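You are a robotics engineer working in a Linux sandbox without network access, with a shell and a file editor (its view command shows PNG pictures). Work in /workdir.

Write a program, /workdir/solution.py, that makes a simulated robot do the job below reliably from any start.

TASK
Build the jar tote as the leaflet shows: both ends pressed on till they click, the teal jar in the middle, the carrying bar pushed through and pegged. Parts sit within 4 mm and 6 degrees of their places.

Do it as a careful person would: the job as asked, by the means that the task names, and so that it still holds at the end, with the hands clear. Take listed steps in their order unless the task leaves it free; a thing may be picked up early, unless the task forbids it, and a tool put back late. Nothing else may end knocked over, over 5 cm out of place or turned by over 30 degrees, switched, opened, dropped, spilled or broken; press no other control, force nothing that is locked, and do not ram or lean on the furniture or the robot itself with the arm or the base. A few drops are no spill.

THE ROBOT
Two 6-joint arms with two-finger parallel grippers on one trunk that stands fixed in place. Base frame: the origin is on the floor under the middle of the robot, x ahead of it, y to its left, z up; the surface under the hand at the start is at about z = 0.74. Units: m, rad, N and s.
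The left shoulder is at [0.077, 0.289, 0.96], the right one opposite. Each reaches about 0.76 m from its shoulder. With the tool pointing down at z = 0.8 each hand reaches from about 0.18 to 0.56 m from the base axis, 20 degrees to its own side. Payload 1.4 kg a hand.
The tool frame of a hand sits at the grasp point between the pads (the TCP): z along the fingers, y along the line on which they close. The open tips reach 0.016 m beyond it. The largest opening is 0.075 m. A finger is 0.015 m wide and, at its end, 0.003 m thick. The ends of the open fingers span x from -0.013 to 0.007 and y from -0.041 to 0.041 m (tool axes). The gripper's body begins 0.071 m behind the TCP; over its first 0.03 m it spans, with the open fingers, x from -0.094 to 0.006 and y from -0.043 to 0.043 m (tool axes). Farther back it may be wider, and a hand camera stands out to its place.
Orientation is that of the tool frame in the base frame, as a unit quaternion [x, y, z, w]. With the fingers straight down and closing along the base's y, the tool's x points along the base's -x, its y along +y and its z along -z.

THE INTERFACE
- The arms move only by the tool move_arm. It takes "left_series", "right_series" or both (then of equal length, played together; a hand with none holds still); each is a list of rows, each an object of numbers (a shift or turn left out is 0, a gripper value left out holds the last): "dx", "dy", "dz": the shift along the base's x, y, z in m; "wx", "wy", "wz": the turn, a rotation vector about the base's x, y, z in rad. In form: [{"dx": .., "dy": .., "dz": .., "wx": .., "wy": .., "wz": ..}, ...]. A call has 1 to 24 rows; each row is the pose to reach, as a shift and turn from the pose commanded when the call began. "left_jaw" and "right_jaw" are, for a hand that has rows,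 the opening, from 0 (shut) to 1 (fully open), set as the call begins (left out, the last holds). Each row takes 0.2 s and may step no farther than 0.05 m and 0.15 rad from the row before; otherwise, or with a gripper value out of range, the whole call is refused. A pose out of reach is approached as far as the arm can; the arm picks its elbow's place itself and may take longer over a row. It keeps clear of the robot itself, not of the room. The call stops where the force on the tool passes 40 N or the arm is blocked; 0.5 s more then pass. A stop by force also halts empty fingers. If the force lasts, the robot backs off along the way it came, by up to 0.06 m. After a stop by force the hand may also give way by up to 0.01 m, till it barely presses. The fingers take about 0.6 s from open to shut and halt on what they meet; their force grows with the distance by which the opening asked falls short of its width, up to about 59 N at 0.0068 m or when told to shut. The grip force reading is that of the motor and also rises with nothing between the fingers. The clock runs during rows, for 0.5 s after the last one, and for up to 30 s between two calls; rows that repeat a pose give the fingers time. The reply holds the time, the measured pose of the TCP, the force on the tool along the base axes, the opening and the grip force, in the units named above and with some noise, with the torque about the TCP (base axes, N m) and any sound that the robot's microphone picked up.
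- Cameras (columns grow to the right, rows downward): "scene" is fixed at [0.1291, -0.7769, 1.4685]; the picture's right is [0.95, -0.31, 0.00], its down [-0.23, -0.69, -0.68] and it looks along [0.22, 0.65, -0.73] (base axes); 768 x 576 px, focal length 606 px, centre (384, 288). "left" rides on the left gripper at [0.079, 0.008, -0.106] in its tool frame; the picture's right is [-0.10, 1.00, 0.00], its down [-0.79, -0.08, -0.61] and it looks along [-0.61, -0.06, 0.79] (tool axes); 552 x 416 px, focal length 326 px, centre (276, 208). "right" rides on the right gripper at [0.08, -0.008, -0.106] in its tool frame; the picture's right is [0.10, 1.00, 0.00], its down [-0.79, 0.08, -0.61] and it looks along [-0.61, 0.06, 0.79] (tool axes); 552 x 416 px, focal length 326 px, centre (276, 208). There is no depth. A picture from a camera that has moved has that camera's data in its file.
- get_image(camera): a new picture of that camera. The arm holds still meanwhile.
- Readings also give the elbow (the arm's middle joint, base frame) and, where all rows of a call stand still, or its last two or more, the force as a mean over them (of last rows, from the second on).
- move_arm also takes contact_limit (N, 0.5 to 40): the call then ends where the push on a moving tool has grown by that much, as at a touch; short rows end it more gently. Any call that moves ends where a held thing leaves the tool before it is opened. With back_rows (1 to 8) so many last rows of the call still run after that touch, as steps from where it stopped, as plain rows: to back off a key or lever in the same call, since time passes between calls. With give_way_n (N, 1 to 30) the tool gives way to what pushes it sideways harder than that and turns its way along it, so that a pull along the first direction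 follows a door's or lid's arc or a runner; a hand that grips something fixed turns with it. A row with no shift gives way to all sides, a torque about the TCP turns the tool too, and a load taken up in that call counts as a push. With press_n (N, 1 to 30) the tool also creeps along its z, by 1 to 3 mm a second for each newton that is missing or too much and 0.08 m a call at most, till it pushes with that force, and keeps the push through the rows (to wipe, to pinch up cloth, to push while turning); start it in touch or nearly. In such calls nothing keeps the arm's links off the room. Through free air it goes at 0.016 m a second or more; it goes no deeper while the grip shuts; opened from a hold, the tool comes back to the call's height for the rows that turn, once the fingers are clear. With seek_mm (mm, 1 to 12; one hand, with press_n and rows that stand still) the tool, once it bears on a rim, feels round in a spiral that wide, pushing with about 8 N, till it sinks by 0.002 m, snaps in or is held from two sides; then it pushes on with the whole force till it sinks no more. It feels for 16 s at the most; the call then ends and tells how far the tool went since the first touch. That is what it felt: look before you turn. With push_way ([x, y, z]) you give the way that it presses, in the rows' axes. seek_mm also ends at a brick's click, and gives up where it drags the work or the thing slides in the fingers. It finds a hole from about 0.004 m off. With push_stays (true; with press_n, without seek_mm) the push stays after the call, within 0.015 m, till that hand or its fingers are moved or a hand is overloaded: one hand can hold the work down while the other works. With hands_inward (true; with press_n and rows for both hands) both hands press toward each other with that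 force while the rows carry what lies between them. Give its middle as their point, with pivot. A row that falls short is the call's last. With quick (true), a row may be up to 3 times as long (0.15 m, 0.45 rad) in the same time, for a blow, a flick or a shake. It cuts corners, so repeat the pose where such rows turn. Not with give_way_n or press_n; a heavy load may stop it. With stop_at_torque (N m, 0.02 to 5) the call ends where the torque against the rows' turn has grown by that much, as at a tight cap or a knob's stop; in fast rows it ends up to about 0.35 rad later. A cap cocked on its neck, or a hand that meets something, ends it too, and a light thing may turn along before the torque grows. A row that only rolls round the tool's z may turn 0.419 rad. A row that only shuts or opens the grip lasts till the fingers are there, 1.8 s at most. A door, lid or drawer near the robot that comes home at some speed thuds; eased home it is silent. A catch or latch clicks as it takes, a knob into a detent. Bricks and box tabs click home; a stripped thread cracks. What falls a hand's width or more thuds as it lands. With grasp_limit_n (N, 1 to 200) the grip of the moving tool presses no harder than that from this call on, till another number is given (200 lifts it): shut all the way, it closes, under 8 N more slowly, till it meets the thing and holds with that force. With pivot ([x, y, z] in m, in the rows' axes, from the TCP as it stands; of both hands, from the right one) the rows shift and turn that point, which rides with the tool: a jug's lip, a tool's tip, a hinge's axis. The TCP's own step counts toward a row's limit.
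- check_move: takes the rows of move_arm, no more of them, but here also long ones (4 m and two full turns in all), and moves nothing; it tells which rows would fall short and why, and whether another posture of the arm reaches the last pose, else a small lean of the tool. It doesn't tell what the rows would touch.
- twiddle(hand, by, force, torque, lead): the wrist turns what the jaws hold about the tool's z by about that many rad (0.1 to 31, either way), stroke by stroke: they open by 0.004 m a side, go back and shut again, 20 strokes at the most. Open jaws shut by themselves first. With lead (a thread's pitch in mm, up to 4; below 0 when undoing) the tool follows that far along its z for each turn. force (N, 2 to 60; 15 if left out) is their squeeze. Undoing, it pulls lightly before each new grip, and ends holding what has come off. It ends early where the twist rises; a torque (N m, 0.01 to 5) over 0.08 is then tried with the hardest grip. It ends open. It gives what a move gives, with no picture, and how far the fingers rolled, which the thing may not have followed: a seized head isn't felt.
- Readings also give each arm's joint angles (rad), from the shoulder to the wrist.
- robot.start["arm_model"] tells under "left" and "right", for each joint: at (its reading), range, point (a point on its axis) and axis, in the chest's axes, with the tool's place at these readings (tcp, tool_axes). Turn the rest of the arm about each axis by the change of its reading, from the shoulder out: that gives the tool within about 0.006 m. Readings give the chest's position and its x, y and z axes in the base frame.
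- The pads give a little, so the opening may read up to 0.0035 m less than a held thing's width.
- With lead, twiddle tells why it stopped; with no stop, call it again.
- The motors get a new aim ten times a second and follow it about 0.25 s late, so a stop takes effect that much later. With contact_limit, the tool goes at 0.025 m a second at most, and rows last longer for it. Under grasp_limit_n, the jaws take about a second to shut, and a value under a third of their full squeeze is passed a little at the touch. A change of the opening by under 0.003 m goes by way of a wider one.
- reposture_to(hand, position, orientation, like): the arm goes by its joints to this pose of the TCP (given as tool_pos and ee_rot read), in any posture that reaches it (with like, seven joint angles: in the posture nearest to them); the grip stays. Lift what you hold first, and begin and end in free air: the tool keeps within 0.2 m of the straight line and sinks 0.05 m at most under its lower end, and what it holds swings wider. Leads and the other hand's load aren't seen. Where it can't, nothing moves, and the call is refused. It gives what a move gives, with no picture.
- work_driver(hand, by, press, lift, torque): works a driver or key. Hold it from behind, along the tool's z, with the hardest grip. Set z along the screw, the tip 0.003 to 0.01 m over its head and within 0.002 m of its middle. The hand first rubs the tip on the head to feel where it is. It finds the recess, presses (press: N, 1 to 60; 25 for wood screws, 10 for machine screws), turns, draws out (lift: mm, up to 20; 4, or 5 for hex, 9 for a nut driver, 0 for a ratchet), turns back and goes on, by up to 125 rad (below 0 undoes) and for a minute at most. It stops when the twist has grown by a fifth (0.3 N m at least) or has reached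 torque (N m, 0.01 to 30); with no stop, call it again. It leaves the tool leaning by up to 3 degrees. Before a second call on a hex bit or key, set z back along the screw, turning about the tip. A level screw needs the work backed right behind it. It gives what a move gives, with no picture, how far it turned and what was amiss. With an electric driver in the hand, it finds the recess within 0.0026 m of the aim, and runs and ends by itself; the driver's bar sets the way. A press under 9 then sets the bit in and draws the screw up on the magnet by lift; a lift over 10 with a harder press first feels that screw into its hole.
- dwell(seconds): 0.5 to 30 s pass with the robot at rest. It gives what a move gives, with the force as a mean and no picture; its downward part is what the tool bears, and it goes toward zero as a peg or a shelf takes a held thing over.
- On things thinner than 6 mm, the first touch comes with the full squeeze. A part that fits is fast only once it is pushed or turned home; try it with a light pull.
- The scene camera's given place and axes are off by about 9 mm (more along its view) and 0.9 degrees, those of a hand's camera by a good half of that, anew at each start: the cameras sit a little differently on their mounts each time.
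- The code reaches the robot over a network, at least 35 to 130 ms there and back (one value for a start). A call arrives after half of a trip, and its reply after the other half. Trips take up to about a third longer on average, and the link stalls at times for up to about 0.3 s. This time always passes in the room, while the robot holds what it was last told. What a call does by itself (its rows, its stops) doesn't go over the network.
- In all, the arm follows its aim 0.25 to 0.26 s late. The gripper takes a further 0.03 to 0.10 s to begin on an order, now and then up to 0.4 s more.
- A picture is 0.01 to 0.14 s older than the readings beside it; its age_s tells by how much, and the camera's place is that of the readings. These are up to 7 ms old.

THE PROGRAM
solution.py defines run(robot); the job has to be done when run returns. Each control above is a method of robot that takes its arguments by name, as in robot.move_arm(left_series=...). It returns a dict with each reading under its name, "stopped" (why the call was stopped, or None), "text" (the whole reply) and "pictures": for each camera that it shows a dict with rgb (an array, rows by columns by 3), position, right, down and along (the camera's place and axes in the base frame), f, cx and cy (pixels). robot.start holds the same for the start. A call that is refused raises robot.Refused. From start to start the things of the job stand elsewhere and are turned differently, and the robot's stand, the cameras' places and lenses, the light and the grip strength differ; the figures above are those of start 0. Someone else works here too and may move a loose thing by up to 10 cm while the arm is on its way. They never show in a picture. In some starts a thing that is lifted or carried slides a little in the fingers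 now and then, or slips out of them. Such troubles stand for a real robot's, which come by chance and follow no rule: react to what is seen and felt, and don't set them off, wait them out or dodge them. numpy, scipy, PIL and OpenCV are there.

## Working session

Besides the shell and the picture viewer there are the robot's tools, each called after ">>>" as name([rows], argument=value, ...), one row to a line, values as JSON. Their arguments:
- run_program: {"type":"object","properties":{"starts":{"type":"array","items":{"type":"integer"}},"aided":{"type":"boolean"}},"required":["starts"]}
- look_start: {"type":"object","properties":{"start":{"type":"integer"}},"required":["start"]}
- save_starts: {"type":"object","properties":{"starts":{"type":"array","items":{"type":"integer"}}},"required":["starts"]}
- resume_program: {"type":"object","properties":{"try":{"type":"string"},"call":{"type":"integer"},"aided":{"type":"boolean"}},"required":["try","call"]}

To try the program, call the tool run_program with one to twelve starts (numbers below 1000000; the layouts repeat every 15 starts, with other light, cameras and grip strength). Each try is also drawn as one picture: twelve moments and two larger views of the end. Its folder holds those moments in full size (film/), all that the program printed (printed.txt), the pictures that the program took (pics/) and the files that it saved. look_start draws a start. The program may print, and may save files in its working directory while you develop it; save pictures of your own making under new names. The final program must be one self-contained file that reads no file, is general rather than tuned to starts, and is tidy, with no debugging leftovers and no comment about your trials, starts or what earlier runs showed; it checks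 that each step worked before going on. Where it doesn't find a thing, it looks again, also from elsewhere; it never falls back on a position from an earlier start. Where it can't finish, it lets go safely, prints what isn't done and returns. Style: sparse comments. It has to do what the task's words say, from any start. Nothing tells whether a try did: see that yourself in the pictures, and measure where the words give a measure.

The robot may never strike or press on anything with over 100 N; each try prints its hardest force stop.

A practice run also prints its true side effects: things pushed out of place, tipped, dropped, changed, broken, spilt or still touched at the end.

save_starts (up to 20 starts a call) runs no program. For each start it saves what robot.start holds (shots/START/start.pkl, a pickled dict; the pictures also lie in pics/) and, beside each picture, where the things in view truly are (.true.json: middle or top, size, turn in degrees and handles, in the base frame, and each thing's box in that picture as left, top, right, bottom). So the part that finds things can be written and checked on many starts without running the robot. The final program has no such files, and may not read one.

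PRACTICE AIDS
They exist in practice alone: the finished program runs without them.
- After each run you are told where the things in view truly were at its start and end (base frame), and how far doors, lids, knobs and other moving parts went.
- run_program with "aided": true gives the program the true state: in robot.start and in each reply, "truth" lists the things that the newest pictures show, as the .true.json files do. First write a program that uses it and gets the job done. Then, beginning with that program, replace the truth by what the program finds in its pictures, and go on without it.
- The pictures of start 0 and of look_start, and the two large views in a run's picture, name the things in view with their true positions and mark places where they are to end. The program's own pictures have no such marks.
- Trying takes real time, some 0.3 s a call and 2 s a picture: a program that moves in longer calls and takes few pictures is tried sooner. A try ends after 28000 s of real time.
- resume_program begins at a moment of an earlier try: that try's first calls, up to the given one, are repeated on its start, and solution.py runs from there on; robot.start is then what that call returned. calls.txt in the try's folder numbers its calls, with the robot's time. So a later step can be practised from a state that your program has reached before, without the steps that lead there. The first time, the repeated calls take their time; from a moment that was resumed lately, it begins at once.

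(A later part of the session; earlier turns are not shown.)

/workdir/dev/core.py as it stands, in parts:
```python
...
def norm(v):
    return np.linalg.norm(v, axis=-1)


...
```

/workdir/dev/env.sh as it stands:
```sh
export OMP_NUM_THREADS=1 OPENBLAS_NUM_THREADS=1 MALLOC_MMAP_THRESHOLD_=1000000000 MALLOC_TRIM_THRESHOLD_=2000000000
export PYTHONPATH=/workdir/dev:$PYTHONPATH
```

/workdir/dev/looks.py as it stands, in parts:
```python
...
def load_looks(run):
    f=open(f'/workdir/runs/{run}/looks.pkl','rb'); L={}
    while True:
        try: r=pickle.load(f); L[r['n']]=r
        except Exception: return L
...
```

>>> run_program(starts=[235,236,237,238,239,240,241,242,243,244,245,246], aided=true)

```text
start 235: the program ran to its end; ended at 833 s after 427 calls; force stops 0; side effects: none; picture: runs/036_start235/film.png
truly, at the start (base frame, m): tote floor middle [0.422, -0.079, 0.751], turned -91.0 degrees; turned peg middle [0.296, -0.146, 0.766], turned 76.0 degrees; turned peg middle [0.299, -0.476, 0.766], turned -126.0 degrees; side slat middle [0.552, -0.05, 0.754], turned 93.0 degrees; side slat middle [0.616, -0.087, 0.754], turned -95.0 degrees; side slat middle [0.287, 0.134, 0.754], turned -93.0 degrees; side slat middle [0.354, 0.225, 0.754], turned -87.0 degrees; painted jar middle [0.57, -0.322, 0.77], turned 25.0 degrees; painted jar middle [0.34, -0.313, 0.77], turned 63.0 degrees; painted jar middle [0.452, -0.367, 0.77], turned -31.0 degrees; carrying bar middle [0.505, -0.246, 0.748], turned 1.0 degrees; tote end middle [0.524, 0.238, 0.833], turned -62.0 degrees; tote end middle [0.557, 0.176, 0.833], turned -62.0 degrees; peg block middle [0.345, -0.405, 0.754], turned -90.0 degrees; slotted stand middle [0.54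, 0.207, 0.758], turned -62.0 degrees
truly, at the end (base frame, m): tote floor middle [0.421, -0.075, 0.751], turned -90.0 degrees; turned peg middle [0.423, 0.055, 0.91], turned 64.0 degrees; turned peg middle [0.421, -0.208, 0.91], turned -60.0 degrees; side slat middle [0.464, -0.074, 0.808], turned 90.0 degrees; side slat middle [0.378, -0.074, 0.808], turned -90.0 degrees; side slat middle [0.463, -0.075, 0.78], turned -90.0 degrees; side slat middle [0.378, -0.075, 0.78], turned -90.0 degrees; painted jar middle [0.421, -0.008, 0.782], turned -178.0 degrees; carrying bar middle [0.422, -0.077, 0.897], turned -90.0 degrees; tote end middle [0.42, -0.19, 0.838], turned -90.0 degrees; tote end middle [0.422, 0.04, 0.838], turned -90.0 degrees; peg block middle [0.345, -0.405, 0.754], turned -90.0 degrees; small pink t-shirt middle [0.422, -0.606, 0.766]; slotted stand middle [0.539, 0.208, 0.758], turned -62.0 degrees
427 UNDONE [] troubles 0 MB 158

start 236: the program ran to its end; ended at 883 s after 461 calls; force stops 0; side effects: none; picture: runs/036_start236/film.png
truly, at the start (base frame, m): tote floor middle [0.401, 0.033, 0.751], turned -97.0 degrees; turned peg middle [0.248, -0.145, 0.766], turned 28.0 degrees; turned peg middle [0.233, -0.411, 0.766], turned 166.0 degrees; side slat middle [0.414, -0.141, 0.754], turned 0.0 degrees; side slat middle [0.562, 0.055, 0.754], turned -79.0 degrees; side slat middle [0.382, 0.306, 0.754], turned 111.0 degrees; side slat middle [0.253, 0.121, 0.754], turned -85.0 degrees; painted jar middle [0.44, -0.263, 0.77], turned -113.0 degrees; painted jar middle [0.249, -0.286, 0.77], turned 173.0 degrees; painted jar middle [0.347, -0.263, 0.77], turned -135.0 degrees; carrying bar middle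 [0.4, -0.195, 0.748], turned 0.0 degrees; tote end middle [0.518, 0.308, 0.833], turned -84.0 degrees; tote end middle [0.525, 0.238, 0.833], turned -84.0 degrees; peg block middle [0.295, -0.355, 0.754], turned -90.0 degrees; slotted stand middle [0.521, 0.273, 0.758], turned -84.0 degrees; leaflet middle [0.713, -0.032, 0.873], turned -91.0 degrees
truly, at the end (base frame, m): tote floor middle [0.402, 0.036, 0.751], turned -97.0 degrees; turned peg middle [0.42, 0.168, 0.91], turned 37.0 degrees; turned peg middle [0.387, -0.093, 0.91], turned -15.0 degrees; side slat middle [0.36, 0.042, 0.808], turned 83.0 degrees; side slat middle [0.445, 0.03, 0.808], turned -97.0 degrees; side slat middle [0.445, 0.03, 0.78], turned 83.0 degrees; side slat middle [0.36, 0.042, 0.78], turned -97.0 degrees; painted jar middle [0.412, 0.105, 0.782], turned 20.0 degrees; painted jar middle [0.402, 0.036, 0.782], turned 69.0 degrees; painted jar middle [0.395, -0.03, 0.782], turned 51.0 degrees; carrying bar middle [0.403, 0.038, 0.897], turned 83.0 degrees; tote end middle [0.417, 0.15, 0.838], turned -97.0 degrees; tote end middle [0.388, -0.078, 0.838], turned -97.0 degrees; peg block middle [0.295, -0.355, 0.754], turned -90.0 degrees; small pink t-shirt middle [0.372, -0.556, 0.766]; slotted stand middle [0.521, 0.273, 0.758], turned -84.0 degrees
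461 UNDONE [] troubles 0 MB 158

start 237: the program ran to its end; ended at 951 s after 472 calls; force stops 0; side effects: none; picture: runs/036_start237/film.png
truly, at the start (base frame, m): tote floor middle [0.319, 0.024, 0.751], turned -113.0 degrees; turned peg middle [0.283, -0.411, 0.766], turned 26.0 degrees; turned peg middle [0.278, -0.313, 0.766], turned -93.0 degrees; side slat middle [0.476, 0.023, 0.754], turned -79.0 degrees; side slat middle [0.586, 0.013, 0.754], turned -89.0 degrees; side slat middle [0.27, 0.322, 0.754], turned 87.0 degrees; side slat middle [0.456, 0.37, 0.754], turned -180.0 degrees; painted jar middle [0.49, -0.283, 0.77], turned -35.0 degrees; painted jar middle [0.283, -0.261, 0.77], turned -168.0 degrees; painted jar middle [0.374, -0.267, 0.77], turned -22.0 degrees; carrying bar middle [0.376, -0.147, 0.748], turned -2.0 degrees; tote end middle [0.411, 0.289, 0.833], turned -88.0 degrees; tote end middle [0.414, 0.219, 0.833], turned -88.0 degrees; slotted stand middle [0.413, 0.254, 0.758], turned -88.0 degrees; peg block middle [0.295, -0.355, 0.754], turned -90.0 degrees
truly, at the end (base frame, m): tote floor middle [0.319, 0.025, 0.751], turned -113.0 degrees; turned peg middle [0.27, -0.097, 0.91], turned 49.0 degrees; turned peg middle [0.37, 0.146, 0.91], turned -103.0 degrees; side slat middle [0.279, 0.042, 0.808], turned -113.0 degrees; side slat middle [0.359, 0.008, 0.808], turned -113.0 degrees; side slat middle [0.28, 0.043, 0.78], turned -113.0 degrees; side slat middle [0.359, 0.008, 0.78], turned 67.0 degrees; painted jar middle [0.347, 0.089, 0.782], turned 102.0 degrees; painted jar middle [0.321, 0.027, 0.782], turned 21.0 degrees; painted jar middle [0.294, -0.038, 0.782], turned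 145.0 degrees; carrying bar middle [0.32, 0.025, 0.897], turned 67.0 degrees; tote end middle [0.364, 0.131, 0.838], turned -113.0 degrees; tote end middle [0.275, -0.081, 0.838], turned -113.0 degrees; slotted stand middle [0.413, 0.254, 0.758], turned -88.0 degrees; peg block middle [0.295, -0.355, 0.754], turned -90.0 degrees; small pink t-shirt middle [0.372, -0.556, 0.766]
472 UNDONE [] troubles 0 MB 155

start 238: the program ran to its end; ended at 838 s after 443 calls; force stops 0; side effects: none; picture: runs/036_start238/film.png
truly, at the start (base frame, m): tote floor middle [0.414, -0.052, 0.751], turned -96.0 degrees; turned peg middle [0.318, -0.104, 0.766], turned 61.0 degrees; turned peg middle [0.269, -0.244, 0.766], turned -54.0 degrees; side slat middle [0.512, -0.026, 0.754], turned 93.0 degrees; side slat middle [0.594, 0.042, 0.754], turned -80.0 degrees; side slat middle [0.311, 0.169, 0.754], turned 93.0 degrees; side slat middle [0.367, 0.233, 0.754], turned -85.0 degrees; painted jar middle [0.524, -0.309, 0.77], turned 27.0 degrees; painted jar middle [0.32, -0.307, 0.77], turned 12.0 degrees; painted jar middle [0.417, -0.315, 0.77], turned 2.0 degrees; carrying bar middle [0.461, -0.239, 0.748], turned -4.0 degrees; tote end middle [0.48, 0.252, 0.833], turned -96.0 degrees; tote end middle [0.473, 0.182, 0.833], turned -96.0 degrees; slotted stand middle [0.477, 0.217, 0.758], turned -96.0 degrees; peg block middle [0.345, -0.405, 0.754], turned -90.0 degrees; leaflet middle [0.771, -0.031, 0.873], turned -88.0 degrees
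truly, at the end (base frame, m): tote floor middle [0.413, -0.052, 0.751], turned -95.0 degrees; turned peg middle [0.425, 0.079, 0.91], turned 45.0 degrees; turned peg middle [0.401, -0.183, 0.91], turned 108.0 degrees; side slat middle [0.37, -0.047, 0.808], turned 85.0 degrees; side slat middle [0.456, -0.055, 0.808], turned -95.0 degrees; side slat middle [0.456, -0.055, 0.78], turned 85.0 degrees; side slat middle [0.37, -0.048, 0.78], turned -95.0 degrees; painted jar middle [0.418, 0.016, 0.782], turned -167.0 degrees; painted jar middle [0.413, -0.052, 0.782], turned 33.0 degrees; painted jar middle [0.406, -0.119, 0.782], turned -170.0 degrees; carrying bar middle [0.413, -0.052, 0.897], turned -95.0 degrees; tote end middle [0.423, 0.063, 0.838], turned -95.0 degrees; tote end middle [0.403, -0.166, 0.838], turned -95.0 degrees; peg block middle [0.345, -0.405, 0.754], turned -90.0 degrees; slotted stand middle [0.476, 0.214, 0.758], turned -96.0 degrees; small pink t-shirt middle [0.422, -0.606, 0.766]
443 UNDONE [] troubles 0 MB 156

start 239: the program ran to its end; ended at 913 s after 471 calls; force stops 0; side effects: none; picture: runs/036_start239/film.png
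truly, at the start (base frame, m): tote floor middle [0.422, -0.08, 0.751], turned -90.0 degrees; turned peg middle [0.35, -0.337, 0.766], turned 25.0 degrees; turned peg middle [0.399, -0.284, 0.766], turned 71.0 degrees; side slat middle [0.304, -0.05, 0.754], turned 91.0 degrees; side slat middle [0.522, -0.068, 0.754], turned -82.0 degrees; side slat middle [0.302, 0.252, 0.754], turned -94.0 degrees; side slat middle [0.443, 0.25, 0.754], turned 100.0 degrees; painted jar middle [0.544, -0.342, 0.77], turned 20.0 degrees; painted jar middle [0.296, -0.294, 0.77], turned -91.0 degrees; painted jar middle [0.462, -0.36, 0.77], turned -34.0 degrees; carrying bar middle [0.45, -0.245, 0.748], turned 0.0 degrees; tote end middle [0.567, 0.265, 0.833], turned -86.0 degrees; tote end middle [0.572, 0.195, 0.833], turned -86.0 degrees; slotted stand middle [0.57, 0.23, 0.758], turned -86.0 degrees; peg block middle [0.345, -0.405, 0.754], turned -90.0 degrees; leaflet middle [0.714, -0.1, 0.873], turned -89.0 degrees
truly, at the end (base frame, m): tote floor middle [0.421, -0.08, 0.751], turned -90.0 degrees; turned peg middle [0.422, 0.052, 0.91], turned 3.0 degrees; side slat middle [0.464, -0.08, 0.78], turned 89.0 degrees; side slat middle [0.464, -0.08, 0.808], turned 90.0 degrees; carrying bar middle [0.421, -0.079, 0.897], turned -91.0 degrees; tote end middle [0.422, 0.035, 0.838], turned -91.0 degrees; tote end middle [0.421, -0.195, 0.838], turned -90.0 degrees; peg block middle [0.345, -0.405, 0.754], turned -90.0 degrees; small pink t-shirt middle [0.422, -0.606, 0.766]; slotted stand middle [0.57, 0.23, 0.758], turned -86.0 degrees
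471 UNDONE [] troubles 0 MB 161

start 240: the program ran to its end; ended at 877 s after 456 calls; force stops 0; side effects: none; picture: runs/036_start240/film.png
truly, at the start (base frame, m): tote floor middle [0.384, -0.024, 0.751], turned -91.0 degrees; turned peg middle [0.24, -0.507, 0.766], turned 113.0 degrees; turned peg middle [0.31, -0.492, 0.766], turned 152.0 degrees; side slat middle [0.481, -0.038, 0.754], turned -93.0 degrees; side slat middle [0.293, 0.004, 0.754], turned -90.0 degrees; side slat middle [0.237, 0.205, 0.754], turned -94.0 degrees; side slat middle [0.396, 0.268, 0.754], turned 96.0 degrees; painted jar middle [0.447, -0.324, 0.77], turned -41.0 degrees; painted jar middle [0.257, -0.313, 0.77], turned 3.0 degrees; painted jar middle [0.33, -0.315, 0.77], turned -101.0 degrees; carrying bar middle [0.402, -0.235, 0.748], turned -5.0 degrees; tote end middle [0.519, 0.258, 0.833], turned -99.0 degrees; tote end middle [0.508, 0.189, 0.833], turned -99.0 degrees; slotted stand middle [0.513, 0.224, 0.758], turned -99.0 degrees; peg block middle [0.295, -0.405, 0.754], turned -90.0 degrees
truly, at the end (base frame, m): tote floor middle [0.382, -0.023, 0.751], turned -91.0 degrees; turned peg middle [0.383, 0.107, 0.91], turned -163.0 degrees; turned peg middle [0.378, -0.155, 0.91], turned -149.0 degrees; side slat middle [0.425, -0.023, 0.808], turned -91.0 degrees; side slat middle [0.424, -0.024, 0.78], turned -91.0 degrees; side slat middle [0.339, -0.022, 0.78], turned -91.0 degrees; side slat middle [0.339, -0.023, 0.808], turned -91.0 degrees; painted jar middle [0.383, 0.046, 0.782], turned 99.0 degrees; painted jar middle [0.381, -0.023, 0.782], turned -57.0 degrees; painted jar middle [0.381, -0.091, 0.782],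 turned 15.0 degrees; carrying bar middle [0.381, -0.024, 0.897], turned -91.0 degrees; tote end middle [0.384, 0.092, 0.838], turned -91.0 degrees; tote end middle [0.379, -0.138, 0.838], turned -90.0 degrees; peg block middle [0.295, -0.405, 0.754], turned -90.0 degrees; small pink t-shirt middle [0.372, -0.606, 0.766]; slotted stand middle [0.513, 0.224, 0.758], turned -99.0 degrees
249 TROUBLE the teal jar is not where it was
456 UNDONE [] troubles 1 MB 158

start 241: the program ran to its end; ended at 868 s after 452 calls; force stops 0; side effects: none; picture: runs/036_start241/film.png
truly, at the start (base frame, m): tote floor middle [0.439, -0.076, 0.751], turned -82.0 degrees; turned peg middle [0.328, -0.275, 0.766], turned 73.0 degrees; turned peg middle [0.282, -0.466, 0.766], turned -100.0 degrees; side slat middle [0.576, -0.059, 0.754], turned -89.0 degrees; side slat middle [0.62, -0.039, 0.754], turned -92.0 degrees; side slat middle [0.294, 0.154, 0.754], turned 87.0 degrees; side slat middle [0.353, 0.271, 0.754], turned 94.0 degrees; painted jar middle [0.592, -0.336, 0.77], turned 25.0 degrees; painted jar middle [0.329, -0.33, 0.77], turned 2.0 degrees; painted jar middle [0.484, -0.337, 0.77], turned 36.0 degrees; carrying bar middle [0.463, -0.24, 0.748], turned 1.0 degrees; tote end middle [0.517, 0.255, 0.833], turned -53.0 degrees; tote end middle [0.559, 0.199, 0.833], turned -53.0 degrees; peg block middle [0.345, -0.405, 0.754], turned -90.0 degrees; small pink t-shirt middle [0.422, -0.606, 0.766]; slotted stand middle [0.538, 0.227, 0.758], turned -53.0 degrees
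truly, at the end (base frame, m): tote floor middle [0.439, -0.075, 0.751], turned -82.0 degrees; turned peg middle [0.421, 0.054, 0.91], turned 70.0 degrees; turned peg middle [0.459, -0.205, 0.91], turned -37.0 degrees; side slat middle [0.482, -0.069, 0.78], turned -82.0 degrees; side slat middle [0.482, -0.069, 0.808], turned -82.0 degrees; side slat middle [0.396, -0.081, 0.78], turned 98.0 degrees; side slat middle [0.396, -0.082, 0.808], turned -82.0 degrees; painted jar middle [0.43, -0.007, 0.782], turned 152.0 degrees; painted jar middle [0.439, -0.076, 0.782], turned 20.0 degrees; painted jar middle [0.449, -0.142, 0.782], turned -129.0 degrees; carrying bar middle [0.44, -0.076, 0.897], turned -82.0 degrees; tote end middle [0.455, -0.189, 0.838], turned -82.0 degrees; tote end middle [0.423, 0.038, 0.838], turned -82.0 degrees; peg block middle [0.345, -0.405, 0.754], turned -90.0 degrees; small pink t-shirt middle [0.422, -0.606, 0.766]; slotted stand middle [0.538, 0.228, 0.758], turned -53.0 degrees
154 TROUBLE the left arm was stopped: stopped in row 9 (left hand): the held thing left the tool; the 
232 TROUBLE the right arm was stopped: stopped in row 11 (right hand): the held thing left the tool; t
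452 UNDONE [] troubles 2 MB 162

start 242: the program ran to its end; ended at 901 s after 462 calls; force stops 0; side effects: none; picture: runs/036_start242/film.png
truly, at the start (base frame, m): tote floor middle [0.411, -0.065, 0.751], turned -98.0 degrees; turned peg middle [0.264, -0.322, 0.766], turned 137.0 degrees; turned peg middle [0.299, -0.486, 0.766], turned 41.0 degrees; side slat middle [0.526, -0.049, 0.754], turned -81.0 degrees; side slat middle [0.597, -0.046, 0.754], turned -86.0 degrees; side slat middle [0.279, 0.177, 0.754], turned -92.0 degrees; side slat middle [0.421, 0.22, 0.754], turned -83.0 degrees; painted jar middle [0.506, -0.341, 0.77], turned 32.0 degrees; painted jar middle [0.321, -0.298, 0.77], turned 6.0 degrees; painted jar middle [0.421, -0.304, 0.77], turned -2.0 degrees; carrying bar middle [0.464, -0.24, 0.748], turned 0.0 degrees; tote end middle [0.53, 0.246, 0.833], turned -72.0 degrees; tote end middle [0.552, 0.179, 0.833], turned -72.0 degrees; peg block middle [0.345, -0.405, 0.754], turned -90.0 degrees; small pink t-shirt middle [0.422, -0.606, 0.766]; slotted stand middle [0.541, 0.213, 0.758], turned -72.0 degrees
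truly, at the end (base frame, m): tote floor middle [0.415, -0.049, 0.751], turned -99.0 degrees; turned peg middle [0.436, 0.08, 0.91], turned 109.0 degrees; turned peg middle [0.394, -0.179, 0.91], turned 105.0 degrees; side slat middle [0.458, -0.055, 0.78], turned -99.0 degrees; side slat middle [0.458, -0.056, 0.808], turned -99.0 degrees; side slat middle [0.372, -0.043, 0.78], turned -99.0 degrees; side slat middle [0.373, -0.042, 0.808], turned -99.0 degrees; painted jar middle [0.406, -0.115, 0.782], turned -145.0 degrees; painted jar middle [0.415, -0.049, 0.782], turned 56.0 degrees; painted jar middle [0.427, 0.018, 0.782], turned 100.0 degrees; carrying bar middle [0.415, -0.049, 0.897], turned -99.0 degrees; tote end middle [0.433, 0.064, 0.838], turned -99.0 degrees; tote end middle [0.398, -0.163, 0.838], turned -99.0 degrees; peg block middle [0.345, -0.405, 0.754], turned -90.0 degrees; small pink t-shirt middle [0.422, -0.606, 0.766]; slotted stand middle [0.541, 0.213, 0.758], turned -72.0 degrees
462 UNDONE [] troubles 0 MB 162

start 243: the program ran to its end; ended at 892 s after 469 calls; force stops 0; side effects: none; picture: runs/036_start243/film.png
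truly, at the start (base frame, m): tote floor middle [0.454, -0.069, 0.751], turned -87.0 degrees; turned peg middle [0.329, -0.458, 0.766], turned 49.0 degrees; turned peg middle [0.348, -0.393, 0.772], turned 9.0 degrees; side slat middle [0.555, -0.078, 0.754], turned -86.0 degrees; side slat middle [0.599, -0.042, 0.754], turned -87.0 degrees; side slat middle [0.326, 0.135, 0.754], turned 102.0 degrees; side slat middle [0.532, 0.343, 0.754], turned -14.0 degrees; painted jar middle [0.561, -0.305, 0.77], turned 49.0 degrees; painted jar middle [0.331, -0.308, 0.77], turned -32.0 degrees; painted jar middle [0.445, -0.321, 0.77], turned 31.0 degrees; carrying bar middle [0.418, -0.243, 0.748], turned 1.0 degrees; tote end middle [0.555, 0.226, 0.833], turned -107.0 degrees; tote end middle [0.534, 0.16, 0.833], turned -107.0 degrees; peg block middle [0.322, -0.397, 0.754], turned -81.0 degrees; slotted stand middle [0.545, 0.193, 0.758], turned -107.0 degrees; small pink t-shirt middle [0.422, -0.606, 0.766]
truly, at the end (base frame, m): tote floor middle [0.454, -0.068, 0.751], turned -87.0 degrees; turned peg middle [0.445, 0.063, 0.91], turned 125.0 degrees; turned peg middle [0.462, -0.199, 0.91], turned 64.0 degrees; side slat middle [0.496, -0.066, 0.78], turned -87.0 degrees; side slat middle [0.496, -0.066, 0.808], turned -87.0 degrees; side slat middle [0.411, -0.07, 0.78], turned 93.0 degrees; side slat middle [0.41, -0.07, 0.808], turned -87.0 degrees; painted jar middle [0.448, 0.0, 0.782], turned 166.0 degrees; painted jar middle [0.453, -0.067, 0.782], turned 8.0 degrees; painted jar middle [0.457, -0.137, 0.782], turned 178.0 degrees; carrying bar middle [0.454, -0.068, 0.897], turned 94.0 degrees; tote end middle [0.447, 0.046, 0.838], turned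 -87.0 degrees; tote end middle [0.46, -0.183, 0.838], turned -86.0 degrees; peg block middle [0.322, -0.397, 0.754], turned -81.0 degrees; small pink t-shirt middle [0.422, -0.606, 0.766]; slotted stand middle [0.543, 0.189, 0.758], turned -107.0 degrees
469 UNDONE [] troubles 0 MB 156

start 244: the program ran to its end; ended at 932 s after 483 calls; force stops 0; side effects: none; picture: runs/036_start244/film.png
truly, at the start (base frame, m): tote floor middle [0.384, 0.016, 0.751], turned -128.0 degrees; turned peg middle [0.266, -0.309, 0.766], turned 137.0 degrees; turned peg middle [0.273, -0.195, 0.766], turned 57.0 degrees; side slat middle [0.551, 0.039, 0.754], turned -83.0 degrees; side slat middle [0.596, 0.052, 0.754], turned -90.0 degrees; side slat middle [0.301, 0.316, 0.754], turned -82.0 degrees; side slat middle [0.417, 0.303, 0.754], turned -93.0 degrees; painted jar middle [0.51, -0.255, 0.77], turned -29.0 degrees; painted jar middle [0.327, -0.214, 0.77], turned -10.0 degrees; painted jar middle [0.406, -0.233, 0.77], turned -2.0 degrees; carrying bar middle [0.45, -0.146, 0.748], turned -1.0 degrees; tote end middle [0.521, 0.389, 0.833], turned -92.0 degrees; tote end middle [0.519, 0.319, 0.833], turned -92.0 degrees; slotted stand middle [0.52, 0.354, 0.758], turned -92.0 degrees; peg block middle [0.345, -0.305, 0.754], turned -90.0 degrees
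truly, at the end (base frame, m): tote floor middle [0.384, 0.016, 0.751], turned -128.0 degrees; turned peg middle [0.302, -0.087, 0.91], turned -104.0 degrees; turned peg middle [0.464, 0.119, 0.91], turned -174.0 degrees; side slat middle [0.418, -0.011, 0.808], turned -128.0 degrees; side slat middle [0.35, 0.043, 0.808], turned 52.0 degrees; side slat middle [0.35, 0.042, 0.78], turned -128.0 degrees; side slat middle [0.418, -0.011, 0.78], turned 52.0 degrees; painted jar middle [0.343, -0.037, 0.782], turned 116.0 degrees; painted jar middle [0.385, 0.016, 0.782], turned 144.0 degrees; painted jar middle [0.427, 0.07, 0.782], turned 77.0 degrees; carrying bar middle [0.383, 0.016, 0.897], turned -128.0 degrees; tote end middle [0.455, 0.106, 0.838], turned -128.0 degrees; tote end middle [0.313, -0.075, 0.838], turned -128.0 degrees; small pink t-shirt middle [0.422, -0.506, 0.766]; peg block middle [0.345, -0.305, 0.754], turned -90.0 degrees; slotted stand middle [0.52, 0.354, 0.758], turned -92.0 degrees
207 TROUBLE the jar is not where it was
483 UNDONE [] troubles 1 MB 220

start 245: the program ran to its end; ended at 935 s after 498 calls; force stops 0; side effects: none; picture: runs/036_start245/film.png
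truly, at the start (base frame, m): tote floor middle [0.443, 0.0, 0.751], turned 85.0 degrees; turned peg middle [0.26, -0.102, 0.766], turned -31.0 degrees; turned peg middle [0.326, -0.102, 0.766], turned -88.0 degrees; side slat middle [0.547, -0.019, 0.754], turned -91.0 degrees; side slat middle [0.593, 0.04, 0.754], turned -86.0 degrees; side slat middle [0.32, 0.291, 0.754], turned -90.0 degrees; side slat middle [0.354, 0.331, 0.754], turned 92.0 degrees; painted jar middle [0.517, -0.261, 0.77], turned 152.0 degrees; painted jar middle [0.317, -0.278, 0.77], turned 114.0 degrees; painted jar middle [0.43, -0.247, 0.77], turned -84.0 degrees; carrying bar middle [0.477, -0.174, 0.748], turned -2.0 degrees; tote end middle [0.503, 0.318, 0.833], turned -102.0 degrees; tote end middle [0.488, 0.25, 0.833], turned -102.0 degrees; peg block middle [0.345, -0.355, 0.754], turned -90.0 degrees; slotted stand middle [0.496, 0.284, 0.758], turned -102.0 degrees
truly, at the end (base frame, m): tote floor middle [0.443, 0.001, 0.751], turned 85.0 degrees; turned peg middle [0.455, 0.132, 0.91], turned -7.0 degrees; turned peg middle [0.432, -0.129, 0.91], turned -67.0 degrees; side slat middle [0.4, 0.006, 0.808], turned -95.0 degrees; side slat middle [0.486, -0.002, 0.808], turned -95.0 degrees; side slat middle [0.4, 0.006, 0.78], turned 85.0 degrees; side slat middle [0.486, -0.002, 0.78], turned -95.0 degrees; painted jar middle [0.438, -0.066, 0.782], turned -33.0 degrees; painted jar middle [0.443, 0.001, 0.782], turned 148.0 degrees; painted jar middle [0.449, 0.069, 0.782], turned 13.0 degrees; carrying bar middle [0.443, 0.002, 0.897], turned -95.0 degrees; tote end middle [0.433, -0.113, 0.838], turned 85.0 degrees; tote end middle [0.453, 0.116, 0.838], turned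 -95.0 degrees; peg block middle [0.345, -0.355, 0.754], turned -90.0 degrees; slotted stand middle [0.496, 0.284, 0.758], turned -102.0 degrees; small pink t-shirt middle [0.422, -0.556, 0.766]
264 TROUBLE the right arm was stopped: stopped in row 10 (right hand): the held thing left the tool; t
498 UNDONE [] troubles 1 MB 147

start 246: the program ran to its end; ended at 906 s after 482 calls; force stops 0; side effects: none; picture: runs/036_start246/film.png
truly, at the start (base frame, m): tote floor middle [0.411, -0.039, 0.751], turned -88.0 degrees; turned peg middle [0.303, -0.434, 0.772], turned -88.0 degrees; turned peg middle [0.276, -0.116, 0.766], turned -175.0 degrees; side slat middle [0.515, -0.064, 0.754], turned -88.0 degrees; side slat middle [0.585, -0.037, 0.754], turned -94.0 degrees; side slat middle [0.292, 0.061, 0.754], turned -82.0 degrees; side slat middle [0.431, 0.275, 0.754], turned 103.0 degrees; painted jar middle [0.524, -0.344, 0.77], turned 28.0 degrees; painted jar middle [0.297, -0.328, 0.77], turned 0.0 degrees; painted jar middle [0.388, -0.311, 0.77], turned 3.0 degrees; carrying bar middle [0.436, -0.241, 0.748], turned 1.0 degrees; tote end middle [0.579, 0.259, 0.833], turned -102.0 degrees; tote end middle [0.564, 0.19, 0.833], turned -102.0 degrees; peg block middle [0.321, -0.41, 0.754], turned -103.0 degrees; slotted stand middle [0.572, 0.225, 0.758], turned -102.0 degrees; leaflet middle [0.734, -0.134, 0.873], turned -85.0 degrees
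truly, at the end (base frame, m): tote floor middle [0.41, -0.039, 0.751], turned -88.0 degrees; turned peg middle [0.415, -0.171, 0.91], turned 106.0 degrees; turned peg middle [0.405, 0.092, 0.91], turned -167.0 degrees; side slat middle [0.366, -0.041, 0.78], turned -88.0 degrees; side slat middle [0.452, -0.038, 0.808], turned -88.0 degrees; side slat middle [0.452, -0.038, 0.78], turned -88.0 degrees; side slat middle [0.367, -0.04, 0.808], turned -88.0 degrees; painted jar middle [0.407, 0.029, 0.782], turned 148.0 degrees; painted jar middle [0.408, -0.038, 0.782], turned 50.0 degrees; painted jar middle [0.411, -0.106, 0.782], turned -162.0 degrees; carrying bar middle [0.41, -0.039, 0.897], turned -88.0 degrees; tote end middle [0.406, 0.076, 0.838], turned -88.0 degrees; tote end middle [0.413, -0.154, 0.838], turned -88.0 degrees; peg block middle [0.321, -0.41, 0.754], turned -103.0 degrees; small pink t-shirt middle [0.422, -0.606, 0.766]; slotted stand middle [0.572, 0.225, 0.758], turned -102.0 degrees
436 TROUBLE the peg does not sit well
482 UNDONE [] troubles 1 MB 159
```

```bash
cd /workdir/dev; . ./env.sh; cat t_c2.py; python - <<'E'
from looks import *
L=load_looks('036_start242'); last=None
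for n,r in L.items():
    for t in r['truth'] or []:
        if 'floor' in t['name']:
            k=[k for k in t if k in('position','middle','center','middle_position','pos')]
            p=np.array(t[k[0]]) if k else None
            if p is None: print(t); raise SystemExit
            if last is None or norm(p-last)>.0012: print(n,p); last=p
E
```

```text
from t_c import *
for run in sys.argv[1:]:
    tr={}
    LL=list(looks(run))
    for L in LL[-3:]:
        n={}
        for t in L['truth']: n.setdefault(t['name'],[]).append(t)
        for k in n:
            if len(n[k])>=len(tr.get(k,[])): tr[k]=n[k]
    f=tr['tote floor'][0]; F=L['eye']@[t for t in L['things'] if t[0]=='floor'][0][2]; R=F[:3,:3]
    print(run,'yaw',f['yaw'],np.degrees(yaw_of(R[:,0])).round(1))
    for k in ('tote end','carrying bar','turned peg'):
        for t in tr[k]: print('   ',k,((np.array(t['centre'])-f['centre'])@R*1e3).round(1),t['yaw'],t['tilt'],t['size'])
    if len(tr['turned peg'])==2: print('    apart',norm(np.subtract(*[t['centre'] for t in tr['turned peg']]))*500)
{'name': 'tote floor', 'centre': [0.411, -0.065, 0.751], 'size': [0.26, 0.11, 0.023], 'yaw': -98.0, 'tilt': 0, 'foot_top_z': [0.74, 0.763]}
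```

```bash
cd /workdir/dev; awk -F'[][ ]' '$2>=405 && $2<=440' ../runs/036_start246/live.txt | cut -c1-170 | grep -v "near\|holes\|watch\|checkpoint"
```

```text
[408 t761 c71] look left flo+0.94/0.6/649 bar+*0.88/0.6/67 peg+*0.58/0.6/64
[408 t761 c71]    view [[-5.8, -1.5, 2.2]] tilt [-0.2  1.9  0.2] sd 0.31  F [-2.7  1.2 -0.3]
[408 t761 c71]    high [[-5.8, -1.5, 2.2]] tilt [-0.2  1.9  0.2] sd 0.31  F [-2.7  1.2 -0.3]
[412 t767 c71] look left flo+0.92/0.6/661 bar+*0.93/0.7/60 peg+*0.89/0.9/47
[412 t767 c71]    seen [[-0.7, -0.8, 0.7]] tilt [-0.2 -0.5 -0. ] sd 0.39  F [-0.2  0.4  0.6]
[415 t770 c71] look left flo+0.92/0.5/663 bar+*0.92/0.6/64 peg+*0.85/0.8/43
[415 t770 c71]    seen [[1.0, -0.8, 0.4]] tilt [-0.3 -0.5  0.4] sd 0.42  F [-1.7  0.   0.6]
[418 t774 c71] look left flo+0.92/0.5/662 bar+*0.93/0.7/64 peg+*0.86/0.8/48
[418 t774 c71]    seen [[-0.3, -0.2, 0.9]] tilt [-0.5 -0.   0.2] sd 0.41  F [-0.6 -0.9 -0.2]
[420 t781 c71]    in [[0.3, -1.4, 0.4]] tilt [-0.3  0.3 -0.1] sd 0.57  F [-2.4 -0.9 -0.9]
[421 t781 c72] look left flo+0.91/0.5/652 bar+*0.94/0.6/59 peg+*0.88/0.8/22
[421 t781 c72]    seen [[-0.1, -1.9, 0.6]] tilt [-0.3  0.4 -0.1] sd 0.49  F [-2.4 -0.9 -0.9]
[422 t784 c72]    in [[2.2, -1.1, 4.6]] tilt [-0.1 -0.6  0.1] sd 0.60  F [-0.6  0.6  2.1]
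[423 t784 c72] look left flo+0.91/0.6/659 bar+*0.93/0.7/59 peg+*0.79/0.8/29
[423 t784 c72]    seen [[-1.4, -1.1, 4.6]] tilt [-0.3 -0.6  0.1] sd 0.51  F [-0.6  0.6  2.1]
[424 t786 c72]    in [[3.5, -0.6, 13.5]] tilt [-0.1 -1.7 -0.4] sd 0.59  F [ 0.7 -2.4  7.6]
[425 t786 c72] look left flo+0.91/0.6/649 bar+*0.94/0.7/58 peg+*0.54/0.8/19
[425 t786 c72]    seen [[1.2, -1.1, 13.8]] tilt [-0.1 -1.7 -0.4] sd 0.53  F [ 0.7 -2.4  7.6]
[429 t792 c72]    wide peg 0.54 70 -> 0.83 99 [ 0.2 13.7  8.5  1.5 -0.   1.1]
[429 t792 c72] look right flo+0.88/0.6/196 bar+*0.92/0.8/33 peg+*0.83/0.9/99
[430 t792 c73]    wide peg 0.65 81 -> 0.91 90 [-0.5  1.3 -3.2 -0.2 -0.1  1.2]
[430 t792 c73] look left flo+0.92/0.5/658 bar+*0.94/0.6/58 peg+*0.91/0.9/90
[432 t796 c74] look right flo+*0.93/0.8/295 peg+*1.02/0.9/67
[436 t809 c75] look left flo+*0.99/0.8/294 peg+*1.04/0.9/56
[436 t809 c75] left [-1.5 -1.6 17.8 -0.   3.6 -0. ] 0 True
[436 t809 c75] TROUBLE the peg does not sit well
[436 t809 c75] plan peg 2.04 right [ 3.06  0.   47.57] [-0.77  0.   -0.64] tip 0
```

```bash
cd /workdir; ls; ls src dev | head -100; ls runs | tail -5
```

```text
dev
pics
runs
shots
solution.py
src
src_029
src_031
src_033
src_034
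start0
dev:
G.json
__pycache__
a_small.py
ba.py
ba2.py
base0.py
build.py
cache
cal.py
cal0.pkl
cal13.pkl
col.pkl
col.py
col2.py
core.py
d1.py
d2.py
d3.py
d4.py
d5.py
d6.py
drv.py
dv.py
e1.py
e2.py
e3.py
ed1.py
ed10.py
ed11.py
ed12.py
ed13.py
ed14.py
ed15.py
ed16.py
ed2.py
ed3.py
ed4.py
ed5.py
ed6.py
ed7.py
ed8.py
ed9.py
env.sh
explib.py
feas.py
feas2.py
feas3.py
fing.py
fing2.py
fit0.pkl
fit0.py
fit1.pkl
footer.py
fr.py
fr2.py
fr3.py
harness.py
key.sh
kin0.py
looks.py
m1.png
m2.png
mont.py
o0.txt
o13.txt
plot.py
raw.py
rec.py
refit.py
replay.py
resume.txt
setg.py
shape0.py
show.py
startcams.pkl
stiff.py
sub.py
t1.py
t10.py
t11.py
t12.py
t13.py
t14.py
t15.py
t16.py
t17.py
t18.py
t2.py
t3.py
t4.py
t5.py
t6.py
t7.py
t8.py
t9.py
t_bar.py
t_bench.py
t_blind.py
t_c.py
036_start242
036_start243
036_start244
036_start245
036_start246
```

```bash
cd /workdir; wc -l src/*; cat dev/build.py; cat src/j_job.py
```

```text
      0 src/__pycache__
    116 src/a_math.py
     84 src/b_chain.py
    245 src/c_shapes.py
    318 src/d_view.py
    321 src/e_arm.py
    442 src/f_world.py
    240 src/g_find.py
    321 src/h_grasp.py
    311 src/i_skill.py
    200 src/j_job.py
   2598 total
"build.py: dev core; build.py final: self-contained solution.py without the dev-only statements"
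import glob,sys,ast
def text():
    return "\n".join(open(f).read().rstrip('\n')+"\n\n" for f in sorted(glob.glob('/workdir/src/*.py'))).replace('\n\n\n\n','\n\n\n').rstrip('\n')+'\n'
def strip(t):
    lines=t.split('\n'); kill=set()
    for n in ast.walk(ast.parse(t)):
        dev=isinstance(n,ast.Expr) and isinstance(n.value,ast.Call) and ast.unparse(n.value.func) in ('trace','self.tell')
        dev|=isinstance(n,ast.Assign) and ast.unparse(n.targets[0])=='thing.score'
        if dev: kill|=set(range(n.lineno-1,n.end_lineno))
        if isinstance(n,ast.FunctionDef) and n.name in ('trace','tell'): kill|=set(range(n.lineno-1,n.end_lineno+(2 if n.name=='trace' else 1)))
    out='\n'.join(l.rstrip() for i,l in enumerate(lines) if i not in kill); ast.parse(out); return out
if __name__=='__main__':
    t=text()
    open('/workdir/dev/core.py','w').write(t)
    if sys.argv[1:]:
        t=strip(t)+'\n\n'+open('/workdir/dev/footer.py').read(); open('/workdir/solution.py','w').write(t)
    else: open('/workdir/solution.py','w').write(open('/workdir/dev/x_main.py').read())
    print(t.count('\n'),'lines')
# ---------------------------------------------------------------- the job

class Job:
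    def __init__(self, robot):
        self.world = World(robot)
        self.scout, self.fitter = Scout(self.world), Fitter(self.world)
        self.setbacks = self.tries_held = self.known = 0
        self.nearest, self.prepared = self.world.arms[1], False

    def steps(self):
        """The leaflet's steps from where the bar has got to; of the sites in one step any may come first."""
        world = self.world
        floor, = world.all("floor")
        left = np.sign(floor.place[1, 0])
        steps = [[end_site(floor, side)] for side in (-left, left)]
        steps += [[slat_site(floor, side, level) for side in (-1, 1)] for level in (0, 1)]
        steps += [[jar_site(floor, side)] for side in (left, 0, -left)]
        bar, = [bar for bar in world.all("bar") if bar.site] or [None]
        pegs = [peg for peg in world.all("peg") if peg.site]
        if bar is None:
            return steps + [[bar_site(floor, turn, 0) for turn in (0, np.pi)]]
        if bar.site.name != "bar":
            return steps + [[bar_site(floor, yaw_of(bar.site.place[:3, 0]), 1)]]
        if bar.parent is not floor or not bar.site.holds(bar):
            return steps + [[bar_site(floor, np.pi * any(peg.place[0, 3] > 0 for peg in pegs), 2)]]
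        return steps + [[peg_site(bar, side)] for side in (left, -left)]

    def open_steps(self):
        goals = np.array([part.site.goal[:3, 3] for part in self.world.things if part.site and part.kind != "bar"] + [EZ])
        steps = [[site for site in step if norm(goals - site.goal[:3, 3]).min() > MM] for step in self.steps()]
        return [step for step in steps if step]

    def ease(self):
        """After setbacks the fingers may come nearer to other things."""
        return np.clip(self.setbacks - 1, 0, 5) * MM

    def options(self, site, things):
        """The cheapest way for each hand to bring each of the things to a site; setbacks vary the choice."""
        world, grasps, found = self.world, GRASPS[site.kind], []
        own = np.array([grasp.cost for grasp in grasps]) + world.rng.uniform(0, self.setbacks, len(grasps))
        for arm in world.arms:
            put = leaving(world, arm, site, np.array([grasp.hold for grasp in grasps]),
                          np.array([grasp.width for grasp in grasps]), [thing for thing in things if thing.parent])
            for thing in things:
                if thing.site:
                    thing.place = thing.place @ straightening(site.kind, inv(site.pose()) @ thing.pose())
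                costs = own[:, None] + taking(world, arm, thing, thing.pose(), grasps, ease=self.ease())
                costs += put if thing.site else put.min(1, keepdims=True)
                best, turn = np.unravel_index(costs.argmin(), costs.shape)
                found.append((costs.min(), arm, thing, grasps[best], ALIKE[site.kind][turn]))
        return found

    def detours(self, sites, thing):
        """Ways to take a thing so that it can be laid down in a better place, or passed to the other hand."""
        world, grasps, found = self.world, GRASPS[thing.kind], []
        places, rests = stopovers(world, thing, sites)
        places, rests = places[np.argsort(rests)[:25]], np.sort(rests)[:25]
        for arm in world.arms:
            costs = taking(world, arm, thing, thing.pose(), grasps, ease=self.ease()) + [[grasp.cost / 2] for grasp in grasps]
            costs += world.rng.uniform(0, 0.5 + self.setbacks, (len(grasps), 1))
            others, own = onward(world, world.other(arm), thing, sites)
            able = np.argsort(costs.min(1))[:min(np.isfinite(costs.min(1)).sum(), 40)]
            meetings = [costs[i].min() + (own[:, None] + crowding(thing, grasps[i].hold, grasps[i].width, others)).min() for i in able]
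            for i, rank in zip(able, np.argsort(np.argsort(meetings))):
                hold, width = grasps[i].hold, grasps[i].width
                cost = (rests[:, None] + laying(world, arm, thing, hold, width, places)).min(initial=30)
                if rank < 4:
                    cost = min(cost, passing(world, arm, thing, hold, width, others, own)[0])
                found.append((costs[i].min() + cost + 3, arm, thing, grasps[i], ALIKE[thing.kind][costs[i].argmin()]))
        return found

    def astray(self, thing):
        """Whether a part lies askew, or in the tote."""
        level = abs(thing.pose()[2, :3]).max() > 0.998 and lowest(thing.shape, thing.pose()) < TABLE + 0.01
        return self.scout.in_tote(thing) or not level

    def fetch(self, sites):
        """Takes a part for one of the sites in hand, first of all one that is astray."""
        kind = sites[0].kind
        things = [thing for thing in self.world.all(kind) if thing.site is None or kind == "bar"]
        if not things:
            self.scout.search(self.world.arms[1], 3)
            raise Trouble(f"no {kind} was in sight")
        things = list(filter(self.astray, things)) or things
        plans = [plan for site in sites for plan in self.options(site, things)]
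        if min(plan[0] for plan in plans) > 9 and not things[0].site:
            plans += [plan for thing in things for plan in self.detours(sites, thing)]
        cost, arm, thing, grasp, turn = min(plans, key=lambda plan: plan[0])
        trace('plan', sites[0].name, cost, arm.hand, carry(grasp.hold, PAD) / MM, grasp.hold[:3, 2], 'tip', grasp.tip)
        if np.isinf(cost):
            self.scout.verify(things[self.setbacks % len(things)])
            raise Trouble(f"no hand can take the {kind}")
        thing.place = thing.place @ turn
        self.tries_held = 0
        self.fitter.pick(arm, thing, grasp)
        trace('hold', gap(inv(grasp.hold), thing.place))

    def fill(self, sites):
        arm, = [arm for arm in self.world.arms if arm.held] or [None]
        if arm is None:
            return self.fetch(sites)
        loose = arm.held.site is None
        self.tries_held += 1
        if loose and (self.tries_held > 4 or arm.held.kind != sites[0].kind):
            return self.fitter.regrasp(arm, [])
        costs = [placing(self.world, arm, site).min() for site in sites]
        if loose and (self.tries_held > 3 or np.isinf(min(costs))):
            return self.fitter.regrasp(arm, sites)
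        Insertion(self.fitter, arm, sites[np.argmin(costs)]).run()
        self.setbacks = 0

    def take_stock(self):
        """Looks for what has left a hand or its place."""
        world = self.world
        lost = [thing for thing in world.things if thing.parent is None and thing.misses > 1]
        lost = lost or [thing for thing in world.things if thing.parent in world.things and thing.misses > 3]
        for arm in world.arms:
            if arm.held and arm.opening < 0.004:
                thing, arm.held = arm.held, None
                world.belief.attach(thing, thing.site and thing.site.base)
                world.belief.loosen(thing.slot, world.slack(thing))
                lost += [] if thing.site else [thing]
        for thing in lost:
            trace('lost', thing.kind, thing.middle())
            self.nearest = world.arms[int(thing.middle()[1] < 0)]
            world.lose(thing)
        if lost or len(world.things) < self.known or not world.all("floor"):
            self.known = len(world.things) + len(lost)
            self.scout.search(self.nearest, 3)
        self.known = len(world.things)
        for bar in world.all("bar"):
            trace('holes', bar.holes, bar.pose()[2, :3])
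            if bar.holes < 0 and bar.site is None:
                bar.place, bar.holes = bar.place @ pose(R=rot(EX * np.pi / 2)), -bar.holes
        if not world.all("floor"):
            raise Trouble("the floor is not in sight")

    def inspect(self):
        """Looks the finished tote over from both sides."""
        world = self.world
        for arm in world.arms:
            world.park(world.other(arm))
            world.examine(arm, *world.all("bar"), *world.all("end"), *world.all("peg"))
        trace('final', *[part.site.offset(part) for part in world.things if part.site])

    def advance(self):
        """Does the next thing that is to be done; True once nothing is left."""
        if not self.prepared:
            self.prepare()
        self.take_stock()
        steps = self.open_steps()
        if steps:
            self.fill(steps[0])
            return False
        self.inspect()
        return not self.open_steps()

    def prepare(self):
        for arm in self.world.arms:
            self.world.see_fingers(arm, View(self.world.robot.start["pictures"][arm.hand], arm.camera.table))
        self.scout.survey()
        self.scout.verify_new()
        if self.scout.lacking():
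            self.scout.search(self.world.arms[1], 2)
            self.scout.bounds()
        self.prepared = True

    def work(self):
        """Goes on till the tote is built or setbacks pile up, and then takes both hands clear."""
        for _ in range(90):
            try:
                if self.advance():
                    break
            except Exception as trouble:
                print(f"Setback: {trouble}.")
                self.setbacks += 1
                if self.setbacks > 8:
                    break
        for arm in 2 * self.world.arms:
            try:
                self.withdraw(arm)
            except Exception as trouble:
                print(f"Setback: {trouble}.")

    def withdraw(self, arm):
        if arm.held and arm.held.site:
            insertion = Insertion(self.fitter, arm, arm.held.site)
            self.fitter.glide(arm, insertion.tool(np.eye(4)), 0.005, free=False)
            insertion.let_go()
        elif arm.held:
            self.fitter.regrasp(arm, [])
        self.world.park(arm)

    def undone(self):
        if not self.world.all("floor"):
            return ["floor"]
        names = [site.name for step in self.open_steps() for site in step[:2 if step[0].kind == "slat" else 1]]
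        names += ["peg"] * 2 * any("bar" in name for name in names)
        return names + [part.site.name for part in self.world.things
                        if part.site and part.kind != "bar" and not part.site.holds(part, 4 * MM)]wc: src/__pycache__: Is a directory
```

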